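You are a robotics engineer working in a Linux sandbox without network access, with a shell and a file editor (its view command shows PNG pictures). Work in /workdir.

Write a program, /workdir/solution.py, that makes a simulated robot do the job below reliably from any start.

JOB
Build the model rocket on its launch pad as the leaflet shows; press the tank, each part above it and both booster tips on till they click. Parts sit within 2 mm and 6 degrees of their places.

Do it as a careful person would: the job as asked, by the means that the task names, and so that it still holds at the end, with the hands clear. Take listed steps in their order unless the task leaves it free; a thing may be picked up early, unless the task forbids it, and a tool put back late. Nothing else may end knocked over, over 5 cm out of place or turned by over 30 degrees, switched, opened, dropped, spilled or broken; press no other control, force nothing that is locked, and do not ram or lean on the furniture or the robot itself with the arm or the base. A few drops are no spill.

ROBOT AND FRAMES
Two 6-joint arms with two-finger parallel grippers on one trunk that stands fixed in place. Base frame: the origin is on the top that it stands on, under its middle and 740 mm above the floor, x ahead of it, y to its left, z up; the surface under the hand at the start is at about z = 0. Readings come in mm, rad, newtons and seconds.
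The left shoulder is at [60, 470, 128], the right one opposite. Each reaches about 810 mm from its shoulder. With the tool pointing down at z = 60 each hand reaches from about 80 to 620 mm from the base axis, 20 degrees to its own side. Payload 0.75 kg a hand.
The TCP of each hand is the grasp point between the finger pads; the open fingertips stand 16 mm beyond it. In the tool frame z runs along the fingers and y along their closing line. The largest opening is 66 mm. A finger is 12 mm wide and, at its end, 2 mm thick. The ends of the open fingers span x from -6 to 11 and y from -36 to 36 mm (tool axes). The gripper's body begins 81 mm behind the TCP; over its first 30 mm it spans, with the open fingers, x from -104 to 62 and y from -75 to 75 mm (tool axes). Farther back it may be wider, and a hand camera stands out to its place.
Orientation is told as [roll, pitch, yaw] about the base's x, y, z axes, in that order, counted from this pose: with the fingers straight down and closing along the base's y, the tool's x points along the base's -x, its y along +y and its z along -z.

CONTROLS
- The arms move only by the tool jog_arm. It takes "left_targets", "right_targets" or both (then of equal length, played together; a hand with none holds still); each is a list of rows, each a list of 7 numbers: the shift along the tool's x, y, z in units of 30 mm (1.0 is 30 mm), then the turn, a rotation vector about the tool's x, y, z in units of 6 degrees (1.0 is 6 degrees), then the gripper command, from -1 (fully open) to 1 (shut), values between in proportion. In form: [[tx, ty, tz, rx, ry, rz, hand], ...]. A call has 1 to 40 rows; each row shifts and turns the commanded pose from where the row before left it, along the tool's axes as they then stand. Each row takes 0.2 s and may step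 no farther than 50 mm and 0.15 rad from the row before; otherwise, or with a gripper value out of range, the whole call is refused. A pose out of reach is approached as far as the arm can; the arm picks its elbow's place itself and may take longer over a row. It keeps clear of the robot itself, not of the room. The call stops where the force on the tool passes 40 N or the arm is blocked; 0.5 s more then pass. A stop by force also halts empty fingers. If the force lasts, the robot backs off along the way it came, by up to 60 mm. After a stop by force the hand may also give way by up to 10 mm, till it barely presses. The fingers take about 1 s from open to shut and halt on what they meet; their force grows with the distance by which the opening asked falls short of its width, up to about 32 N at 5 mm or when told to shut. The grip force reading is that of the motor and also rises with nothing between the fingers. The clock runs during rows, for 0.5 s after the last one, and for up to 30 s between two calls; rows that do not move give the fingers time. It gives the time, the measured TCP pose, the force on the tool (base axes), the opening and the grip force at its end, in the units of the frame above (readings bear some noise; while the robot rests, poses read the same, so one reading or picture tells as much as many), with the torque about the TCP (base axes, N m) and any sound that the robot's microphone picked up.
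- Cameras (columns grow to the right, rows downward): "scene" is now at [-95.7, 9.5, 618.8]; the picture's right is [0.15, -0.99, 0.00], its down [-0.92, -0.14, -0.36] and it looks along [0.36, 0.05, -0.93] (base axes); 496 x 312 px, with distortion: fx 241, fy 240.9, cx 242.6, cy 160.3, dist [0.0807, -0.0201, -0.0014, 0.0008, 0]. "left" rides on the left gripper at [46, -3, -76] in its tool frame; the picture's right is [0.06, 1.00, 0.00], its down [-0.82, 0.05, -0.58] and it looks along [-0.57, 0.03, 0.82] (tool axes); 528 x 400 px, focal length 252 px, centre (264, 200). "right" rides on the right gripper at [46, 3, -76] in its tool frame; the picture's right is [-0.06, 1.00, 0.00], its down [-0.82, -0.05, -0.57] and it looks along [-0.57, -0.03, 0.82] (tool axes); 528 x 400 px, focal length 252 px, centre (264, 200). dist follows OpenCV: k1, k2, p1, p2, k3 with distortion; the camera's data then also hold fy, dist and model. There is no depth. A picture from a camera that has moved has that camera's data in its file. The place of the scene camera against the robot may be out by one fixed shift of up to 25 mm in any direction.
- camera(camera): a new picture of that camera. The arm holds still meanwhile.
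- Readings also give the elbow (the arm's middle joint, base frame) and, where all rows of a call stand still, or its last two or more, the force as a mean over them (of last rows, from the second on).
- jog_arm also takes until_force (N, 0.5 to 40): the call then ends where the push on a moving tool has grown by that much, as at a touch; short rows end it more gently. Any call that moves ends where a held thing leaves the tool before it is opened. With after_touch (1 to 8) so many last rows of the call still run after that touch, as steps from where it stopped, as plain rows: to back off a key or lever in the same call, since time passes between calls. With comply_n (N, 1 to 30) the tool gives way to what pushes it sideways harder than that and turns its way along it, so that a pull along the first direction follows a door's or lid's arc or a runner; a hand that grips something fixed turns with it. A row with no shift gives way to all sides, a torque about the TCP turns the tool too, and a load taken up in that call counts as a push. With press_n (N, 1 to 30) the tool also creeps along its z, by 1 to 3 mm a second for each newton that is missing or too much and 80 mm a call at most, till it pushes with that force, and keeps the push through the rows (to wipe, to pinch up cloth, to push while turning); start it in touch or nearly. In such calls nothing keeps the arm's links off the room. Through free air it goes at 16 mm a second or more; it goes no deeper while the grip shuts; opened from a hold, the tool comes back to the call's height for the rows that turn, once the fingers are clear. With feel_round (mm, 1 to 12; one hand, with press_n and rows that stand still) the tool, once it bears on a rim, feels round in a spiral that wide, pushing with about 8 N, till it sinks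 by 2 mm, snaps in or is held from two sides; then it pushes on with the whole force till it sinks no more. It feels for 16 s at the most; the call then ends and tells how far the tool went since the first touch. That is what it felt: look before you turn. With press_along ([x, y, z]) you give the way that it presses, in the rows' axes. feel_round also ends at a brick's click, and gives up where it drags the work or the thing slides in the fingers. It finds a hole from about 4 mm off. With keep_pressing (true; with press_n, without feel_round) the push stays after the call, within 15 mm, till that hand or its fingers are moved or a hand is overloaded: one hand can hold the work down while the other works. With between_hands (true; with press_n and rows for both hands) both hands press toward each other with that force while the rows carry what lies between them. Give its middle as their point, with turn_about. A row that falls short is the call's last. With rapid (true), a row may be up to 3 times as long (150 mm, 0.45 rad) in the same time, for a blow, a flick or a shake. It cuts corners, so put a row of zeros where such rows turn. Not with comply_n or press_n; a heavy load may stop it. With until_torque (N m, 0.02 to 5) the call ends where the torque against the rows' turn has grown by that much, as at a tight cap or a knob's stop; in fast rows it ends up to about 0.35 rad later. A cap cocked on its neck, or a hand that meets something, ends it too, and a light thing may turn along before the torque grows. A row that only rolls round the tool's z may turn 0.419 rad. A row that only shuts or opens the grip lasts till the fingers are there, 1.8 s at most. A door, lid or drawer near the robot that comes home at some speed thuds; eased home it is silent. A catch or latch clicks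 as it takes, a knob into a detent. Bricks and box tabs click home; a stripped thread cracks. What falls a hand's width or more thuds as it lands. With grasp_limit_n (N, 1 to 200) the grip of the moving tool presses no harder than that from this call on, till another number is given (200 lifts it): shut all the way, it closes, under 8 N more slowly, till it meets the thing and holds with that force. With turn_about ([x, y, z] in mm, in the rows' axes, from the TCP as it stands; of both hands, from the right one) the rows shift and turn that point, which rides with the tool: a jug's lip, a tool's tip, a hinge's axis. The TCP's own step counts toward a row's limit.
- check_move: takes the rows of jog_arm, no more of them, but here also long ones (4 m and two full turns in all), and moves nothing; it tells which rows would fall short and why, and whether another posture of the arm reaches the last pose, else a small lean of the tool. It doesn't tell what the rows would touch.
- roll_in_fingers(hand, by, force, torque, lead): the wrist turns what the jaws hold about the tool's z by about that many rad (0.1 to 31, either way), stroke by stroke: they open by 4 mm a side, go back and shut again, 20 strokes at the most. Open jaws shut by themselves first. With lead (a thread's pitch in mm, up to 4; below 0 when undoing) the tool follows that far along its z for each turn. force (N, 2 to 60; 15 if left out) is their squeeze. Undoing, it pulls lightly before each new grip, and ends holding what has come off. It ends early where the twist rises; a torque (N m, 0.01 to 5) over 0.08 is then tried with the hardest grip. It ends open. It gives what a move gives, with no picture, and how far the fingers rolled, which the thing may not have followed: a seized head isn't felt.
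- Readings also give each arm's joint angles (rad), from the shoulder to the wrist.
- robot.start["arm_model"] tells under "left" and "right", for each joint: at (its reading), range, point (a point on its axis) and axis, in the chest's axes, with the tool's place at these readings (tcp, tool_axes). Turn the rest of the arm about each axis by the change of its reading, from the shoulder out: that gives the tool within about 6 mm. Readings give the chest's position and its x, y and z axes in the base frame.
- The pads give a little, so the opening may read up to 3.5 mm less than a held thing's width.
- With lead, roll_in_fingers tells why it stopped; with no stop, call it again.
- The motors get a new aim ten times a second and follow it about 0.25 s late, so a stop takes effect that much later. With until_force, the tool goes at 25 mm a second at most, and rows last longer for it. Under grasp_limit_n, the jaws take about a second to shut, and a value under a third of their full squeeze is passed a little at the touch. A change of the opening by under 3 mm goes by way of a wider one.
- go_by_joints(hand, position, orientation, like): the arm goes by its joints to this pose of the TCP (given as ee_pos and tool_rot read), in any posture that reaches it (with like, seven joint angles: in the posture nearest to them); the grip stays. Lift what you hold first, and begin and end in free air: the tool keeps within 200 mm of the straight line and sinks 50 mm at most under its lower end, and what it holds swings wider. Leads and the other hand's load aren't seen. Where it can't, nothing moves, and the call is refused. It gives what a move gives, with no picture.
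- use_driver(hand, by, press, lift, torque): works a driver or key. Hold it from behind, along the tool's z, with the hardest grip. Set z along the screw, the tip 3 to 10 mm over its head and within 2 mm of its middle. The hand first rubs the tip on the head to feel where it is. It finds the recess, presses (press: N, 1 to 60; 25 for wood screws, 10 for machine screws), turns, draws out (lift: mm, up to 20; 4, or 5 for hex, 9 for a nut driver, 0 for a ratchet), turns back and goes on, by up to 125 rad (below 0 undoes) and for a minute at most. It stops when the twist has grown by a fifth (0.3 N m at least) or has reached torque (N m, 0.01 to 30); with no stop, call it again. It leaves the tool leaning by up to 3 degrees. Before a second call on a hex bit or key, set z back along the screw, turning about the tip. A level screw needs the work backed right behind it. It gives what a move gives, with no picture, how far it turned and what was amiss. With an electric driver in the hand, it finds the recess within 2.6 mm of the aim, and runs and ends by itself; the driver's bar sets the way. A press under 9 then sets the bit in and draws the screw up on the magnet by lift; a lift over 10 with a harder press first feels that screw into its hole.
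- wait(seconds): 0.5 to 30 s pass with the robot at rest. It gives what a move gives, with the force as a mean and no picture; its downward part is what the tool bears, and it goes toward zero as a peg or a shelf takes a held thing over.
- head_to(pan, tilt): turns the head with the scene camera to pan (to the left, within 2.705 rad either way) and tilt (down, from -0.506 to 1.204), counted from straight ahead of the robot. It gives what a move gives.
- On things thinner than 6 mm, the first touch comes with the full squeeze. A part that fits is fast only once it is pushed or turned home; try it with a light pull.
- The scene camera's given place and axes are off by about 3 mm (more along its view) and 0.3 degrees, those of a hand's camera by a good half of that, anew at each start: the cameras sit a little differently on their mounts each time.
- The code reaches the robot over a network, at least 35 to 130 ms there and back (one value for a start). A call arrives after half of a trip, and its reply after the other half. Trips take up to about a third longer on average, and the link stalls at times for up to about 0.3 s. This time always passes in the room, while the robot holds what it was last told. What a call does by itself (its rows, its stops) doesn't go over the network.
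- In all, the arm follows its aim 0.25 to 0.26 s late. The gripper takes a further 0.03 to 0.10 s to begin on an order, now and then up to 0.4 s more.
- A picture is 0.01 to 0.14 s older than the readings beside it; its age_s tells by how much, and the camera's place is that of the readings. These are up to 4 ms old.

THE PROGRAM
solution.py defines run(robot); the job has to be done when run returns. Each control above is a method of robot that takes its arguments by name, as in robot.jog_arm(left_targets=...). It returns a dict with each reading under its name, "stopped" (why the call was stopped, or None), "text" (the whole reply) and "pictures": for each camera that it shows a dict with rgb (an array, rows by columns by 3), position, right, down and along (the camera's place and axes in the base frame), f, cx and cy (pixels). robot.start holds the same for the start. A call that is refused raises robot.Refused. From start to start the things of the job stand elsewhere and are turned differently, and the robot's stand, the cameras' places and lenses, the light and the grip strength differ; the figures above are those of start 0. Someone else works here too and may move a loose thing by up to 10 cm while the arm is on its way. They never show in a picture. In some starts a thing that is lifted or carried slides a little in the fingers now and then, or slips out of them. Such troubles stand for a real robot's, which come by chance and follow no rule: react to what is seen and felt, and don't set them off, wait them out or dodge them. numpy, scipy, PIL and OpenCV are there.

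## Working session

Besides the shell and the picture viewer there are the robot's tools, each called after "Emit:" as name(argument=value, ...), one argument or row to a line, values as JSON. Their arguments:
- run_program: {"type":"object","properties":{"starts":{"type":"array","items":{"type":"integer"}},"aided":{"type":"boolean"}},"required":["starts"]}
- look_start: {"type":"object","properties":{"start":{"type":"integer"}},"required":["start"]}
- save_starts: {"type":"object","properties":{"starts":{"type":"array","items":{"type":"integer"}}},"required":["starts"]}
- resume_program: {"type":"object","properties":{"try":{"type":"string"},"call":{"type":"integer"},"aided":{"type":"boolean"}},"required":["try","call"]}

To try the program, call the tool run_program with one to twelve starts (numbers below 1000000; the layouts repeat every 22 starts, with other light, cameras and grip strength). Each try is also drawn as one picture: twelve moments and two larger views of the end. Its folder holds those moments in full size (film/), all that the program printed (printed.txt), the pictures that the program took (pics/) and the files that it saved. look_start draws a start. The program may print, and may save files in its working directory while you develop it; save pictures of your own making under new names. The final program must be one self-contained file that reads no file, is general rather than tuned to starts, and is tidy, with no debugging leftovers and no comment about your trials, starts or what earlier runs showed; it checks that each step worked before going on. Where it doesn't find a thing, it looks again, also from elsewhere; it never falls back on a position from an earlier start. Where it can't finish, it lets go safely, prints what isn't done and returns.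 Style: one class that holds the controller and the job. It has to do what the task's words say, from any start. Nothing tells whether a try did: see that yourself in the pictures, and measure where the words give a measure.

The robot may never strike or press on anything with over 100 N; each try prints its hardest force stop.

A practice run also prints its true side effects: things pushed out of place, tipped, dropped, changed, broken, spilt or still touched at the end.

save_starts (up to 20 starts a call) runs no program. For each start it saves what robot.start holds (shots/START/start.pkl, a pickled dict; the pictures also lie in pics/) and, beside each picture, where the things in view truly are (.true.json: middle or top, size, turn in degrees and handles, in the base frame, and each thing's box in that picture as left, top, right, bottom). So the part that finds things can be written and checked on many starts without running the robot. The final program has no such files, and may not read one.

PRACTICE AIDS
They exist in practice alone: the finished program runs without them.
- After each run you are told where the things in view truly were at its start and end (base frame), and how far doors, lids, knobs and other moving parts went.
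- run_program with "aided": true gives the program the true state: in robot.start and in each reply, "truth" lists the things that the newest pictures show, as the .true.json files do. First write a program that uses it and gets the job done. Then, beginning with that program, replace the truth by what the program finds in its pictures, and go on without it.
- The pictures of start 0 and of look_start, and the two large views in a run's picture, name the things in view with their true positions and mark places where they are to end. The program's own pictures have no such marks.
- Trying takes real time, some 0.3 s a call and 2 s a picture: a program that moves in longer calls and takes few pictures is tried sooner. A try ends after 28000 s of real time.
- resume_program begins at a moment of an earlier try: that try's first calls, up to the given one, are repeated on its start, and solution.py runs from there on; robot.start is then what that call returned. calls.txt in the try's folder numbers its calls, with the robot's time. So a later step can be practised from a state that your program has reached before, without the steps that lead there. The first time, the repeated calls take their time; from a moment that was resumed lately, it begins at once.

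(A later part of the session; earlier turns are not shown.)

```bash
    # ------------------------------------------------------------------------- keeping clear

    def clearance(self, arm, joints, opening, load=np.zeros((0, 3))):
        """The least distance from the arm and its load (points in the tool frame) to the room."""
        tool, places, _ = forward(arm, joints + arm.errors[:6])
        hand = np.vstack([hand_balls(opening), np.c_[load, np.zeros(len(load))]])
        hand[:, :3] = apply(tool, hand[:, :3])
        forearm = np.c_[np.linspace(places[2], places[4], 10), np.full(10, 40)]
        lowest = (hand[:, 2] - hand[:, 3] + 8 * (hand[:, 3] == 0)).min()
        return min(lowest, robot_distance(hand, [each.shoulder for each in self.arms]), robot_distance(forearm, []),
                   *(shape_distance(thing.shape, thing.frame, np.vstack([hand, forearm]))
                     for thing in self.things if thing is not arm.held))

    def within_limits(self, arm, joints):
        return ((joints > arm.limits[0] + 0.06) & (joints < arm.limits[1] - 0.06)).all() and joints[4] > SAFE_WRIST_BEND

    def travel(self, arm, target):
        """Goes up, across and down to a frame, as low as keeps the arm and its load clear."""
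        load = apply(arm.grip, arm.held.shape.corners[::2]) if arm.held else PINCH[None]
        start, routes = self.tool(arm), []
        high = max(start[2, 3], target[2, 3])
        if length(start[:2, 3] - target[:2, 3]) > 100:
            high = max(high, CARRYING_HEIGHT - (load @ start[2, :3]).min())
        for level in (high, high + 40, high + 90, max(high, 150) + 140):
            ends = [shift(UP * (level - frame[2, 3])) @ frame for frame in (start, target)]
            first, last = (joints_for(arm, frame)[0] for frame in ends)
            drawn_in = np.r_[(first[0] + last[0]) / 2, -0.35, 1.75, 0, 1.7, (first[5] + last[5]) / 2]
            for corners in ([first, last], [first, drawn_in, last])[:2 if level > high else 1]:
                across = np.vstack([np.linspace(a, b, int(np.abs(b - a).dot((20, 15, 15, 3, 8, 3))) + 2)[1:]
                                    for a, b in zip(corners, corners[1:])])
                rise, fall = self.line(arm, start, ends[0]), self.line(arm, ends[1], target)
                gaps = [self.clearance(arm, joints, arm.opening, load) for joints in (rise[-1], *across)]
                detour = level - high + 60 * (len(corners) - 2)
                legs = [rise, across, fall][int(level < start[2, 3] + 1):2 + int(level > target[2, 3] + 1)]
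                routes.append((min(*gaps, 22) - detour / 40, legs))
            if max(route[0] for route in routes) >= 22 - (level + 40 - high) / 40:
                break
        self.follow(arm, max(routes, key=lambda route: route[0])[1])

    def park(self, arm):
        """Takes the hand out of the way and out of the scene camera's view of the table."""
        if not arm.parked:
            self.travel(arm, pose(TOOL_DOWN, (arm.shoulder[0] + 230, arm.shoulder[1], 240)))
            arm.parked = True
        if arm.held and not self.holds_something(arm):
            thing, arm.held = arm.held, None
            thing.frame, thing.lost, thing.seen = upright(*thing.last_held[:2]), True, False
        if not arm.held and arm.opening < FULL_OPENING:
            self.set_opening(arm, FULL_OPENING)

E
cat > src/g_class2.py <<'E'
    # ------------------------------------------------------------------ keeping track of things

    def add_thing(self, kind, holder=None, place=None):
        """A thing that is yet to be found; a fin has the rack as its holder, and its place there."""
        size = len(self.covariance)
        self.covariance = np.pad(self.covariance, (0, 6))
        self.things.append(Record(kind=kind, shape=SHAPES[kind], part=PARTS.get(kind), slots=slice(size, size + 6),
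                                  frame=shift((-1000, 0, 0)), holder=holder, place=place, lost=holder is None,
                                  seen=False, handled=False, last_held=None, not_at=[]))
        return self.things[-1]

    def looks(self, thing):
        """The shape by which a thing is found."""
        members = [(each.shape, each.place) for each in self.things if each.holder is thing]
        if members:
            return joined([(thing.shape, np.eye(4))] + members)
        return LEAFLET_FOOT if thing.kind == "leaflet" else thing.shape

    def others(self, thing):
        return [each for each in self.things if each is not thing and each.holder is not thing and not each.lost]

    def place_roughly(self, thing, frame, spread, turn, anchor=slice(0, 0), lever=np.zeros((6, 0))):
        """Forgets a thing's place but for this frame, whose error may follow that of an anchor."""
        thing.frame, thing.lost = frame, False
        self.covariance[thing.slots] = lever @ self.covariance[anchor]
        self.covariance[:, thing.slots] = self.covariance[thing.slots].T.copy()
        self.covariance[thing.slots, thing.slots] = lever @ self.covariance[anchor, anchor] @ lever.T
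        self.loosen(thing, (spread, spread, 2.5 if thing.kind == "booster" else 0.4, 0.004, 0.004, turn))
        for each in self.things:
            if each.holder is thing:
                self.place_on(each, thing, each.place)

    def place_on(self, thing, base, place):
        self.place_roughly(thing, base.frame @ place, 1.5, 0.02, base.slots, carried_to(base.frame[:3, :3] @ place[:3, 3]))

    def loosen(self, thing, spreads):
        self.covariance[thing.slots, thing.slots] += np.diag(np.square(spreads))

    def relative_jacobian(self, arm, thing):
        """How the filter's errors move a thing as the arm's camera sees it."""
        tool, jacobian = true_tool(arm, arm.joints)
        result = np.zeros((6, len(self.covariance)))
        result[:, arm.slots] = -carried_to(thing.frame[:3, 3] - tool[:3, 3]) @ jacobian
        result[:, thing.slots] = np.eye(6)
        return result

    def relative_covariance(self, arm, thing):
        jacobian = self.relative_jacobian(arm, thing)
        return jacobian @ self.covariance @ jacobian.T + np.diag(np.square([0.8, 0.8, 0.8, 0.007, 0.007, 0.01]))

    def absorb(self, arm, thing, fit):
        """Updates the arms' errors and the things' places with an edge fit."""
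        jacobian = self.relative_jacobian(arm, thing)
        lever = carried_to(fit.frame[:3, 3] - apply(fit.frame, thing.shape.middle))
        floor = lever @ np.diag(np.square([0.35, 0.35, 0.5, 0.008, 0.008, 0.008])) @ lever.T
        soften = np.linalg.inv(np.eye(6) + fit.information @ floor)
        information = soften @ fit.information
        pull = information @ twist_between(thing.frame, fit.frame) + soften @ fit.pull
        cross = self.covariance @ jacobian.T
        gain = cross @ np.linalg.inv(np.eye(6) + information @ jacobian @ cross)
        change = gain @ pull
        self.covariance -= gain @ information @ cross.T
        self.covariance = (self.covariance + self.covariance.T) / 2
        self.scene_shift = self.scene_shift + change[SCENE_SLOTS]
        for each in self.arms:
            each.errors = each.errors + change[each.slots]
        for each in self.things:
            each.frame = nudge(each.frame, change[each.slots])
        thing.seen, thing.not_at = True, []

    # ------------------------------------------------------------------------- the hand cameras

    def hand_view(self, arm):
        picture = self.call("camera", camera=arm.hand)["pictures"][arm.hand]
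        return make_view(picture, self.tool(arm) @ arm.camera)

    def aim_view(self, arm, view, target):
        """Places the view by the newest estimates and lists what may hide the target in it."""
        tool = self.tool(arm)
        view.frame = tool @ arm.camera
        if arm.held:
            arm.held.frame = tool @ arm.grip
        view.blockers = [(fingers_shape(self.width(arm)), tool, 2.0)]
        view.blockers += [(thing.shape, thing.frame, 1.0) for thing in self.others(target)
                          if length(thing.frame[:2, 3] - target.frame[:2, 3]) < 150]

    def locate(self, arm, view, thing, radius=0):
        """Finds a thing in the view, where it was or within a radius; tells whether that worked."""
        self.aim_view(arm, view, thing)
        shape, covariance, fits = self.looks(thing), self.relative_covariance(arm, thing), []
        if covariance[5, 5] < 0.2 ** 2 or thing.kind in ROUND_KINDS:
            fits.append(best_fit(view, shape, thing.frame, covariance))
        if radius and not any(is_good(view, shape, fit, 0.65) for fit in fits):
            wide = covariance + np.diag(np.square([4, 4, 0, 0, 0, 0]))
            wide[5], wide[:, 5], wide[5, 5] = 0, 0, 0.12 ** 2
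            for start in self.guesses(view, thing, radius):
                fits.append(best_fit(view, shape, start, wide))
                if is_good(view, shape, fits[-1], 0.8):
                    break
        fits = [fit for fit in fits if is_good(view, shape, fit, 0.55)]
        if not fits:
            return False
        best = max(fits, key=lambda fit: fit.score - length(fit.frame[:2, 3] - thing.frame[:2, 3]) / 1500
                   - 0.1 * thing.seen * abs(yaw_between(thing.frame, fit.frame)))
        twist, yaw = twist_between(thing.frame, best.frame), yaw_between(thing.frame, best.frame)
        if abs(yaw) > 0.3 or twist[:2] @ np.linalg.solve(covariance[:2, :2], twist[:2]) > 14:
            self.place_roughly(thing, nudge(thing.frame, np.r_[twist[:2], 0, 0, 0, yaw]), 40, 0.5)
        self.absorb(arm, thing, best)
        return True

    def guesses(self, view, thing, radius):
        """Frames near a thing's last place where the colours suit it, the least turned first."""
        shape, others, (x, y, _) = self.looks(thing), self.others(thing), middle_of(thing)
        masks = without(view, [other for other in others if other.kind not in (thing.kind, "rack", "stand")])
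        masks["black"] = np.maximum(masks["black"], 0.75 * masks["grey"])
        rest = shift(-thing.frame[:3, 3] * (1, 1, 0)) @ thing.frame
        rests = [turned @ rest for turned in turned_frames(24 if thing.kind in SCENE_TURNS else 1)]
        frames = []
        for score, frame in colour_search(view, masks, shape, rests, (x - radius, x + radius, y - radius, y + radius)):
            centre = apply(frame, shape.middle)
            taken = any(other.kind == thing.kind and length(middle_of(other) - centre) < 22 for other in others)
            if score > 0.3 and not taken and length(centre[:2] - (x, y)) < 1.4 * radius:
                frames.append(frame)
        if thing.kind in ("pad", "tail"):
            return [frame @ upright(yaw=yaw * DEG) for frame in frames[:1] for yaw in sorted(range(-80, 81, 20), key=abs)]
        return frames[:4]

    def overview(self, arm, thing, distance, yaw, tilt=25):
        """Goes to the least awkward frame from which the camera sees a thing from that far."""
        options = []
        for turn in (0, 0.5, -0.5, 1.2, -1.2):
            for lean in (0, 15, 30, 45, -15):
                axes = rot(UP * (yaw + turn)) @ rot((0, -lean * DEG, 0)) @ TOOL_DOWN
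                sight = axes @ rot((0, -tilt * DEG, 0)) @ UP
                tool = pose(axes, middle_of(thing) - distance * sight - axes @ arm.camera[:3, 3])
                cost = self.reach_cost(arm, tool, 0) + 2 * abs(turn)
                if cost < np.inf:
                    cost += max(20 - self.clearance(arm, joints_for(arm, tool)[0], arm.opening), 0) ** 2 / 30
                options.append((cost, tool))
        cost, tool = min(options, key=lambda option: option[0])
        if cost < 15:
            self.travel(arm, tool)
        return cost < 15

    def find(self, arm, thing, yaw):
        """Looks for a thing from near by, then from higher up and from other sides."""
        for distance, turn in ((210, 0), (310, 0), (270, 1.3), (270, -1.3)):
            target = thing.holder or thing
            if self.overview(arm, target, distance, yaw + turn):
                view = self.hand_view(arm)
                if self.locate(arm, view, target, 130):
                    if target is thing or self.locate(arm, view, thing):
                        return
                    thing.holder = thing.holder if distance < 300 else None
        target.lost = True
        target.not_at.append(middle_of(target)[:2])
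        raise RuntimeError(f"the {target.kind} is not to be seen")

    def calibrate(self, arm):
        """Looks at the pad from three sides, which shows the errors of the arm's joints."""
        toward = self.rocket.frame[:2, 3] - arm.shoulder[:2]
        self.loosen(self.rocket, (6, 6, 0, 0, 0, 0))
        for turn in (0.0, -1.3, 1.3):
            self.find(arm, self.rocket, np.arctan2(toward[1], toward[0]) + turn)
        arm.calibrated = True
        self.park(arm)

    def holds_something(self, arm):
        return self.width(arm) > 0.4 * arm.held.part.width

    def check_grip(self, arm, view):
        """Measures how the held part sits in the fingers; tells whether it shows there."""
        thing, tool = arm.held, self.tool(arm)
        self.aim_view(arm, view, thing)
        del view.blockers[1:]
        spread = carried_to(tool[:3, :3] @ (arm.first_grip[:3, 3] - PINCH)) @ np.kron(np.eye(2), tool[:3, :3])
        firm, slid = (best_fit(view, thing.shape, tool @ arm.first_grip, spread @ np.diag(np.square(spreads)) @ spread.T)
                      for spreads in ((1.2, 1.8, 1.2, 0.012, 0.02, 0.03), (4, 1.8, 6, 0.02, 0.15, 0.05)))
        fit = slid if slid.score > firm.score + 0.05 else firm
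        if not is_good(view, thing.shape, fit, 0.5):
            return False
        thing.frame, arm.grip = fit.frame, inverse(tool) @ fit.frame
        arm.off_centre = np.clip(apply(arm.grip, thing.part.hold)[1], -3, 3)
        if fit is slid:
            arm.first_grip = arm.grip
        return True

    def refit(self, arm, view, member):
        """Fits one mounted part by itself, as it has some play on its seat."""
        self.aim_view(arm, view, self.rocket)
        view.blockers += [(SHAPES[each.kind], self.rocket.frame @ each.frame, 0.3)
                          for each in self.mounted if each is not member]
        shape, spreads = SHAPES[member.kind], (0.8, 0.8, 0.3, 0.003, 0.003, 0.02)
        fit = best_fit(view, shape, self.rocket.frame @ member.frame, np.diag(np.square(spreads)))
        if is_good(view, shape, fit, 0.55):
            frame = inverse(self.rocket.frame) @ fit.frame
            member.frame = upright(*frame[:2, 3], member.seat[2, 3], yaw_between(np.eye(4), frame))

    # ------------------------------------------------------------------------- the scene camera

    def scene_view(self):
        """A picture of the scene camera, with all but the table masked out."""
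        picture = self.call("camera", camera="scene")["pictures"]["scene"]
        view = make_view(picture, shift(self.scene_shift) @ camera_frame(picture))
        masks = colour_masks(view)
        table = cv2.erode((masks["table"] > 0.5).astype(np.uint8), np.ones((5, 5)))
        on_table = np.zeros(table.shape, np.float32)
        fill_outline(on_table, cv2.findNonZero(table), 1)
        for mask in masks.values():
            mask *= cv2.dilate(on_table, np.ones((5, 5)))
        return view

    def survey(self):
        """Parks the arms, and finds with the scene camera what is lost or has left its place."""
        for arm in self.arms:
            self.park(arm)
        view = self.scene_view()
        changed = changes(view, self.scene or view)
        vacated = changed & (colour_masks(view)["table"] > 0.5)
        for thing in self.things:
            covered = covered_by(view, [thing])
            if thing.lost or not thing.holder and (vacated & covered).sum() > 0.3 * covered.sum():
                self.seek(view, thing, 1 - 0.4 * ~changed if self.scene else 1)
        self.scene = view

    def seek(self, view, thing, weights):
        """Places a thing where the scene camera shows it, or else where a hand is to look next."""
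        shape, last = self.looks(thing), middle_of(thing)[:2]
        rest = upright(yaw=yaw_between(np.eye(4), thing.frame))
        rests = [upright(yaw=turn * DEG) @ rest for turn in SCENE_TURNS.get(thing.kind, (0,))]
        found = colour_search(view, without(view, self.others(thing), weights), shape, rests, TABLE_AREA)
        if thing.lost:
            frames = [frame for score, frame in found[:3 * len(rests)] if score > 0.15]
            frames += [shift((x, y, 0)) @ rest for x, y in ([last] if thing.handled else []) + SWEEP]
            frames = [frame for frame in frames
                      if all(length(apply(frame, shape.middle)[:2] - place) > 50 for place in thing.not_at)]
        else:
            frames = [frame for score, frame in found[:1]
                      if score > 0.4 and 20 < length(apply(frame, shape.middle)[:2] - last) < 140]
        for frame in frames[:1]:
            sight = frame[:3, 3] - view.frame[:3, 3]
            lever = np.zeros((6, 3))
            lever[:2] = np.c_[np.eye(2), -sight[:2] / sight[2]]
            self.place_roughly(thing, frame, 7, 0.08 if thing.kind in ("rack", "tank") else 0.5, SCENE_SLOTS, lever)

E
cat > src/g_class3.py <<'E'
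    # -------------------------------------------------------------------------------- planning

    def reach_cost(self, arm, tool, rise):
        """The strain of holding the tool here and `rise` above, or infinity if out of reach."""
        joints, spare = backward(arm, tool)
        above, spare_above = backward(arm, shift(UP * rise) @ tool)
        spare = min(spare, spare_above)
        if spare < 8 or not (self.within_limits(arm, joints) and self.within_limits(arm, above)):
            return np.inf
        slant = np.arccos(np.clip(-tool[2, 2], -1, 1))
        mishaps = sum(np.abs(joints - earlier).max() < 0.22 for earlier in arm.mishaps)
        return (2 * max(1 - spare / 70, 0) ** 2 + 0.08 * joints[5] ** 2 + 3 * max(abs(joints[5]) - 2.7, 0)
                + 2.5 * slant ** 2 + 0.5 * joints[3] ** 2 + 3 * mishaps)

    def best_turn(self, arm, station, grasp, bound=np.inf):
        """Of the turns that a station allows, the best to hold a part in: (cost, the part's frame)."""
        frames = [station.frame @ turned for turned in turned_frames(station.turns)]
        costs = [self.reach_cost(arm, each @ grasp, station.rise) for each in frames]
        best = (np.inf, None)
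        for index in np.argsort(costs):
            if costs[index] >= min(best[0], bound):
                break
            tools = [shift(UP * up) @ frames[index] @ grasp for up in (0, station.rise / 2)]
            gap = min(self.clearance(arm, joints_for(arm, tool)[0], station.opening) for tool in tools)
            cost = costs[index] + max(7 - gap, 0) ** 2 / 8
            if cost < best[0]:
                best = (cost, frames[index])
        return best

    def pick_station(self, thing):
        return Record(frame=thing.frame, turns=thing.part.symmetry, rise=40,
                      opening=min(thing.part.width + 20, FULL_OPENING))

    def seat_station(self, thing, seat):
        return Record(frame=self.rocket.frame @ seat, turns=thing.part.symmetry, rise=thing.part.entry + 15,
                      opening=thing.part.width + 10)

    def best_grasp(self, thing, stations, arms):
        """The arm and grasp that serve all stations best; the grasp is told for the first one."""
        best = Record(cost=np.inf, thing=thing)
        for lean, arm, turn in product(LEANS, arms, thing.part.turns):
            grasp, cost, frames = grasp_frame(thing.part, turn, lean), 3 * (thing.kind == "fin" and turn == 180), []
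            for station in stations:
                strain, frame = self.best_turn(arm, station, grasp, best.cost - cost)
                cost, frames = cost + strain, frames + [frame]
                if cost >= best.cost:
                    break
            else:
                best = Record(cost=cost, thing=thing, arm=arm, grasp=inverse(stations[0].frame) @ frames[0] @ grasp)
        return best

    def plan_for(self, thing, seat, arms):
        """The best way to take a part to a seat: in one go, or else by way of a new grip."""
        source, goal = self.pick_station(thing), self.seat_station(thing, seat)
        plan, regrip = self.best_grasp(thing, [source, goal], arms), False
        if plan.cost > REGRIP_COST:
            first = self.best_grasp(thing, [source], arms)
            first.cost += REGRIP_COST + self.best_grasp(thing, [goal], self.arms).cost
            if first.cost < plan.cost:
                plan, regrip = first, True
        plan.seat, plan.regrip = seat, regrip
        return plan

    def plan(self, kind):
        """The next part of a kind with its seat, chosen so that the others can follow."""
        things = [thing for thing in self.things if thing.kind == kind]
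        seats = [seat for seat in PARTS[kind].seats if not any(seat is each.seat for each in self.mounted)]
        plans = [[self.plan_for(thing, seat, self.arms) for seat in seats] for thing in things]
        rows, columns = linear_sum_assignment([[min(plan.cost, 1e3) for plan in row] for row in plans])
        return min((plans[row][column] for row, column in zip(rows, columns)),
                   key=lambda plan: (not plan.thing.handled, plan.cost))

    def free_spot(self, arm):
        """The tool frame that stands the held part on a clear spot near the pad's line."""
        thing, best = arm.held, (np.inf, None)
        for spot in sorted(FREE_SPOTS, key=lambda spot: abs(spot[1, 3] - self.rocket.frame[1, 3])):
            ball = np.array([[*spot[:2, 3], 15, np.hypot(*thing.shape.corners[:, :2].T).max()]])
            gap = min(shape_distance(each.shape, each.frame, ball) for each in self.others(thing))
            cost = abs(spot[1, 3] - self.rocket.frame[1, 3]) / 50 + max(30 - gap, 0) ** 2 / 50
            station = Record(frame=spot, turns=ROUND, rise=40, opening=thing.part.width + 12)
            strain, frame = self.best_turn(arm, station, inverse(arm.grip), best[0] - cost)
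            if cost + strain < best[0]:
                best = (cost + strain, frame @ inverse(arm.grip))
        if best[1] is None:
            raise RuntimeError(f"there is no place to put the {thing.kind} down")
        return best[1]

E
cat > src/g_class4.py <<'E'
    # ------------------------------------------------------------------- picking and letting go

    def confirm(self, arm, thing):
        """Looks that a thing is still where it was last seen."""
        before = middle_of(thing)
        if not self.locate(arm, self.hand_view(arm), thing) or length(middle_of(thing) - before) > 8:
            arm.mishaps.append(arm.joints)
            raise RuntimeError(f"the {thing.kind} is not where it was")

    def pick(self, rough):
        """Finds the part of a plan, grips it and lifts it; gives the plan as it then stands."""
        arm, thing = rough.arm, rough.thing
        self.find(arm, thing, heading(thing.frame @ rough.grasp))
        plan = self.plan_for(thing, rough.seat, [arm])
        if plan.cost > rough.cost + 4:
            raise RuntimeError(f"the {thing.kind} stands otherwise than was planned for")

        def grasp(rise):
            return shift(UP * rise) @ thing.frame @ plan.grasp @ shift((0, -arm.off_centre, 0))

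        rise = top_of(thing) - apply(thing.frame, thing.part.hold)[2] + 20
        self.travel(arm, grasp(rise))
        self.confirm(arm, thing)
        arm.opening = self.pick_station(thing).opening
        self.settle(arm, grasp(rise - 6), 2.5)
        self.settle(arm, grasp(0), 1.5)
        self.confirm(arm, thing)
        if length(self.miss(arm, grasp(0))) > 2:
            self.settle(arm, grasp(0), 1.2)
        self.set_opening(arm, 0)
        thing.holder, thing.handled = None, True
        if not -5 < self.width(arm) - thing.part.width < 2 or self.width(arm) < 2:
            self.set_opening(arm, self.pick_station(thing).opening)
            arm.mishaps.append(arm.joints)
            raise RuntimeError(f"the fingers did not get the {thing.kind}")
        grip = inverse(self.tool(arm)) @ thing.frame
        arm.grip = arm.first_grip = shift((0, arm.off_centre - apply(grip, thing.part.hold)[1], 0)) @ grip
        arm.held, thing.last_held = thing, thing.frame[:3, 3]
        self.lift(arm, 25)
        return plan

    def release(self, arm):
        """Opens the fingers and draws the hand up off the part."""
        thing = arm.held
        self.set_opening(arm, thing.part.width + 12)
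        arm.held = None
        self.place_roughly(thing, thing.frame, 3, 0.05)
        self.loosen(thing, (0, 0, 2, 0.03, 0.03, 0))
        self.lift(arm, top_of(thing) - apply(thing.frame, thing.part.hold)[2] + 25)
        self.set_opening(arm, FULL_OPENING)

    def set_down(self, arm):
        """Stands the held part on the table."""
        target = self.free_spot(arm)
        self.travel(arm, shift(UP * 30) @ target)
        self.settle(arm, shift(UP * 1.5) @ target, 2)
        self.press(arm, 8)
        self.press(arm, 0)
        self.release(arm)

    def give_up_grip(self, arm, reason):
        """Ends an attempt that needs a new grip on the part."""
        if self.holds_something(arm):
            self.set_down(arm)
        raise RuntimeError(reason)

    # ------------------------------------------------------------------------------- mounting

    def base_of(self, thing, seat):
        bases = [each for each in self.mounted if each.kind == thing.part.base]
        return min(bases, key=lambda each: length(each.seat[:3, 3] - seat[:3, 3]), default=None)

    def tool_over(self, arm, seat, height):
        """The tool frame that holds the part that high above its seat, allowing for the base's play."""
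        base = self.base_of(arm.held, seat)
        play = base.frame @ inverse(base.seat) if base else np.eye(4)
        return self.rocket.frame @ shift(UP * height) @ play @ seat @ inverse(arm.grip)

    def height_over(self, arm, seat):
        return self.miss(arm, self.tool_over(arm, seat, 0), arm.grip[:3, 3])[2]

    def look_down(self, arm, seat, radius=0):
        """Measures the held part and the rocket in one picture; tells whether the rocket shows."""
        view, base = self.hand_view(arm), self.base_of(arm.held, seat)
        if not (self.holds_something(arm) and self.check_grip(arm, view)):
            self.lift(arm, 25)
            self.give_up_grip(arm, f"the {arm.held.kind} is not in the fingers as it was")
        found = self.locate(arm, view, self.rocket, radius)
        if found and base:
            self.refit(arm, view, base)
        return found

    def approach(self, plan):
        """Carries the held part to above its seat; gives the seat, turned as suits the arm."""
        arm, thing = plan.arm, plan.thing
        above = max(thing.part.entry + 22, self.rocket.shape.height + 12 - plan.seat[2, 3])
        for rise, choice in ((0, 0), (0, 0), (70, -1), (70, 0), (0, 0)):
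            cost, frame = self.best_turn(arm, self.seat_station(thing, plan.seat), inverse(arm.grip))
            if plan.regrip or cost > plan.cost + REGRIP_COST:
                self.give_up_grip(arm, f"the {thing.kind} needs another grip to reach its seat")
            seat = inverse(self.rocket.frame) @ frame
            expected = self.tool_over(arm, seat, above)
            sides = [shift(UP * rise) @ expected @ shift((-8, y, 0)) for y in ((0,) if thing.kind == "fin" else (65, -65))]
            sides.sort(key=lambda tool: self.reach_cost(arm, tool, 0)
                       + max(15 - self.clearance(arm, joints_for(arm, tool)[0], thing.part.width), 0))
            self.travel(arm, sides[choice])
            if self.look_down(arm, seat, 130):
                change = twist_between(expected, self.tool_over(arm, seat, above))
                if length(change[:3]) < 12 and length(change[3:]) < 0.15:
                    self.glide(arm, self.tool_over(arm, seat, above))
                    return seat
        self.rocket.lost = True
        raise RuntimeError("the launch pad is not to be seen")

    def enter(self, arm, seat, aside):
        """Lowers the held part in small, corrected steps to just inside the mouth of its seat."""
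        foot, height = arm.grip[:3, 3], arm.held.part.entry + 3.5

        def aim(level):
            return shift(aside) @ self.tool_over(arm, seat, level)

        self.settle(arm, aim(height), 0.8, foot)
        self.loosen(self.rocket, (1, 1, 0, 0, 0, 0.02))
        while height > arm.held.part.entry - 3:
            height -= 2 if length(self.miss(arm, aim(0), foot)[:2]) < 0.9 else 1
            self.glide(arm, aim(height))
            self.trim(arm, aim(self.height_over(arm, seat)))

    def click_home(self, arm, seat):
        """Presses ever harder, as long as the part gives way, till it clicks; tells whether it did."""
        for force in (6, 10, 14, 18, 23, 28, 33):
            clicked = "snap" in self.heard
            if not self.press(arm, force) or clicked:
                break
            if "snap" not in self.heard and force > 6 and arm.held.part.entry - self.height_over(arm, seat) < force / 9:
                break
        self.press(arm, 0)
        return "snap" in self.heard

    def slide_home(self, arm, seat):
        """Slides a loose-fitting part down its seat; tells whether it got to the bottom."""
        entry = arm.held.part.entry
        for force in (6, 10):
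            if self.height_over(arm, seat) > entry - 2.5:
                self.press(arm, force)
        arm.goal, arm.push = arm.joints, 0
        for needed, level in ((entry - 1.5, entry - 10), (entry - 6, 2)):
            height = self.height_over(arm, seat)
            if height > needed:
                return False
            self.glide(arm, shift(UP * (level - height)) @ self.tool(arm), step=8)
        self.press(arm, 8)
        self.press(arm, 0)
        self.look_down(arm, seat)
        return self.height_over(arm, seat) < 7

    def insert(self, arm, seat):
        """Puts the held part on its seat, trying a little to each side where it doesn't go in."""
        part = arm.held.part
        for aside in ASIDES:
            self.settle(arm, self.tool_over(arm, seat, part.entry + 8), 1.5, arm.grip[:3, 3])
            before, bias = self.rocket.frame, arm.bias
            if not self.look_down(arm, seat) or length(twist_between(before, self.rocket.frame)[:3]) > 6:
                arm.mishaps.append(arm.joints)
                raise RuntimeError("the launch pad is not where it was")
            self.heard = ""
            self.enter(arm, seat, aside)
            if self.click_home(arm, seat) if part.clicks else self.slide_home(arm, seat):
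                return
            arm.bias = bias
            self.lift(arm, part.entry + 8 - self.height_over(arm, seat))
        arm.mishaps.append(arm.joints)
        self.give_up_grip(arm, f"the {arm.held.kind} does not go on")

    def inspect(self, arm, thing, seat):
        """Looks that a part which doesn't click has stayed on its seat."""
        self.place_on(thing, self.rocket, seat)
        self.loosen(thing, (0, 0, 2, 0.02, 0.02, 0))
        view = self.hand_view(arm)
        self.locate(arm, view, self.rocket)
        if not self.locate(arm, view, thing):
            self.find(arm, thing, heading(self.tool(arm)))
        miss = twist_between(self.rocket.frame @ seat, thing.frame)
        if length(miss[:2]) > 3.5 or miss[2] > 3 or length(miss[3:5]) > 6 * DEG:
            raise RuntimeError(f"the {thing.kind} does not sit right")

    def place(self, plan):
        arm, thing = plan.arm, plan.thing
        seat = self.approach(plan)
        self.insert(arm, seat)
        try:
            self.release(arm)
        finally:
            if thing.part.clicks:
                self.record(plan)
        if not thing.part.clicks:
            self.inspect(arm, thing, seat)
            self.record(plan)

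    def record(self, plan):
        """Makes a part one with the rocket."""
        self.things = [each for each in self.things if each is not plan.thing]
        self.mounted.append(Record(kind=plan.thing.kind, seat=plan.seat, frame=plan.seat))
        self.rocket.shape = joined([(SHAPES["pad"], np.eye(4))] + [(SHAPES[each.kind], each.frame) for each in self.mounted])

    # --------------------------------------------------------------------------------- the job

    def fetch(self, kind):
        """Plans for the next part of a kind and picks it up."""
        while True:
            plan = self.plan(kind)
            if plan.cost > 4 * REGRIP_COST:
                plan.thing.lost = True
                plan.thing.not_at.append(middle_of(plan.thing)[:2])
                raise RuntimeError(f"the {kind} is out of reach")
            if plan.arm.calibrated:
                return self.pick(plan)
            self.calibrate(plan.arm)

    def mount(self, kind):
        """Puts the next part of a kind on the rocket, starting over after each setback."""
        done, plan = len(self.mounted), None
        for _ in range(ATTEMPTS):
            try:
                self.survey()
                if not any(arm.held for arm in self.arms):
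                    plan = self.fetch(kind)
                self.place(plan)
            except (RuntimeError, self.robot.Refused) as setback:
                print(f"Setback: {setback}.")
            if len(self.mounted) > done:
                return True
        return False

    def withdraw(self, arm):
        """Puts down what the hand still holds and parks it."""
        for _ in range(3):
            try:
                if arm.held and self.holds_something(arm):
                    self.set_down(arm)
                return self.park(arm)
            except (RuntimeError, self.robot.Refused) as setback:
                print(f"Setback: {setback}.")

    def build(self):
        steps = [kind for kind, part in PARTS.items() for _ in part.seats]
        try:
            if not self.scene:
                for arm in self.arms:
                    self.get_in_step(arm)
                self.call("head_to", pan=0.0, tilt=1.2)
            all(self.mount(kind) for kind in steps[len(self.mounted):])
        finally:
            for arm in self.arms:
                self.withdraw(arm)
            missing = steps[len(self.mounted):]
            print(f"Not done: {', '.join(missing)}." if missing else "The rocket is built.")


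def run(robot):
    cv2.setNumThreads(1)
    RocketBuilder(robot).build()
E
sed -i 's/^from types import SimpleNamespace as Record/from itertools import product\nfrom types import SimpleNamespace as Record/' src/a_geometry.py; cat dev/fake.py; cat dev/util.py | head -30
```

```text
# offline dry run: ideal robot, returns the start's pictures
import sys,pickle,os
os.makedirs('/tmp/fake',exist_ok=True); os.chdir('/tmp/fake')
exec(open('/workdir/solution.py').read())
class Fake:
    Refused=ValueError
    def __init__(s,n):
        s.start=pickle.load(open(f'/workdir/shots/{n}/start.pkl','rb')); s.T={h:read_frame(s.start,h) for h in('left','right')}; s.o={k:v for k,v in s.start.items() if k!='pictures'}
    def rd(s):
        for h,T in s.T.items(): s.o[h+'_ee_pos']=T[:3,3].tolist(); s.o[h+'_tool_rot']=Rotation.from_matrix(T[:3,:3]@TOOL_DOWN).as_euler('xyz').tolist()
        return dict(s.o)
    def jog_arm(s,**k):
        for h in s.T:
            for r in k.get(h+'_targets',[]): s.T[h]=s.T[h]@pose(rot(np.array(r[3:6])*6*DEG),np.array(r[:3])*30); s.o['time']+=.2
        return s.rd()
    def go_by_joints(s,hand,position,orientation,like=None): s.T[hand]=pose(Rotation.from_euler('xyz',orientation).as_matrix()@TOOL_DOWN,position); return s.rd()
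    def head_to(s,**k): return s.rd()
    def camera(s,camera): return dict(text='',pictures={camera:s.start['pictures'][camera]})
if __name__=='__main__':
    _Dev.locate=lambda *a,**k:True; _Dev.check_grip=lambda *a,**k:True; _Dev.refit=lambda *a,**k:None
    run(Fake(int(sys.argv[1])))
import sys,pickle,json,glob,time
exec(''.join(open(f).read() for f in sorted(glob.glob('/workdir/src/[a-f]_*.py'))))
np.set_printoptions(suppress=True,linewidth=200,precision=2)
KIND={'launch pad':'pad','tail section':'tail','fin':'fin','fuel tank':'tank','booster':'booster','booster tip':'tip','stage adapter':'adapter','upper stage':'upper stage','nose cone':'nose','fin rack':'rack','booster stand':'stand','leaflet':'leaflet'}
def true_frame(t):
    T=upright(*t['centre'][:2],t['foot_top_z'][0],t['yaw']*DEG); k=KIND[t['name']]
    return T@shift((-25,0,0)) if k=='fin' else T@upright(yaw=90*DEG)@shift((-96.5,0,0)) if k=='leaflet' else T@upright(yaw=90*DEG) if k=='rack' else T
def shot(n):
    s=pickle.load(open(f'/workdir/shots/{n}/start.pkl','rb')); out={}
    for f in sorted(glob.glob(f'/workdir/shots/{n}/pics/*.true.json')):
        for t in json.load(open(f))['things']: out[(t['name'],tuple(t['centre']))]=t
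    return s,[(KIND[t['name']],true_frame(t)) for t in out.values()]
def draw(v,items,z=4,pad=15,box=None,flip=True):
    U=[project(v,apply(T,visible_edges(v,s,T)[0])) for s,T in items]; A=np.vstack(U)
    if box is None: box=(*np.maximum(A.min(0)-pad,0).astype(int),*(A.max(0)+pad).astype(int)) if len(A) else (0,0,528,400)
    im=cv2.resize(v.image[box[1]:box[3],box[0]:box[2],::-1].clip(0,255).astype(np.uint8),None,fx=z,fy=z,interpolation=cv2.INTER_CUBIC)
    for k,us in enumerate(U):
        for u in us: cv2.circle(im,tuple(np.round(((u-box[:2]+.5)*z-.5)*8).astype(int)),7,[(255,0,255),(255,255,0),(0,255,255)][k%3],-1,cv2.LINE_AA,3)
    return np.ascontiguousarray(im[::-1,::-1]) if flip else im
def tile(ims,out,cols=4,size=450,labels=None):
    t=[]; H=max(int(size*i.shape[0]/max(i.shape[:2]))+1 for i in ims)
    for k,im in enumerate(ims):
        f=size/max(im.shape[:2]); im=cv2.resize(im,None,fx=f,fy=f,interpolation=cv2.INTER_AREA)[:H,:size]
        b=np.zeros((H,size,3),np.uint8); b[:im.shape[0],:im.shape[1]]=im
        if labels: cv2.putText(b,str(labels[k]),(3,16),0,0.5,(0,0,0),3,cv2.LINE_AA); cv2.putText(b,str(labels[k]),(3,16),0,0.5,(0,255,255),1,cv2.LINE_AA)
        t.append(b)
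    while len(t)%cols: t.append(0*t[0])
    cv2.imwrite(out,np.vstack([np.hstack(t[j:j+cols]) for j in range(0,len(t),cols)]))
```

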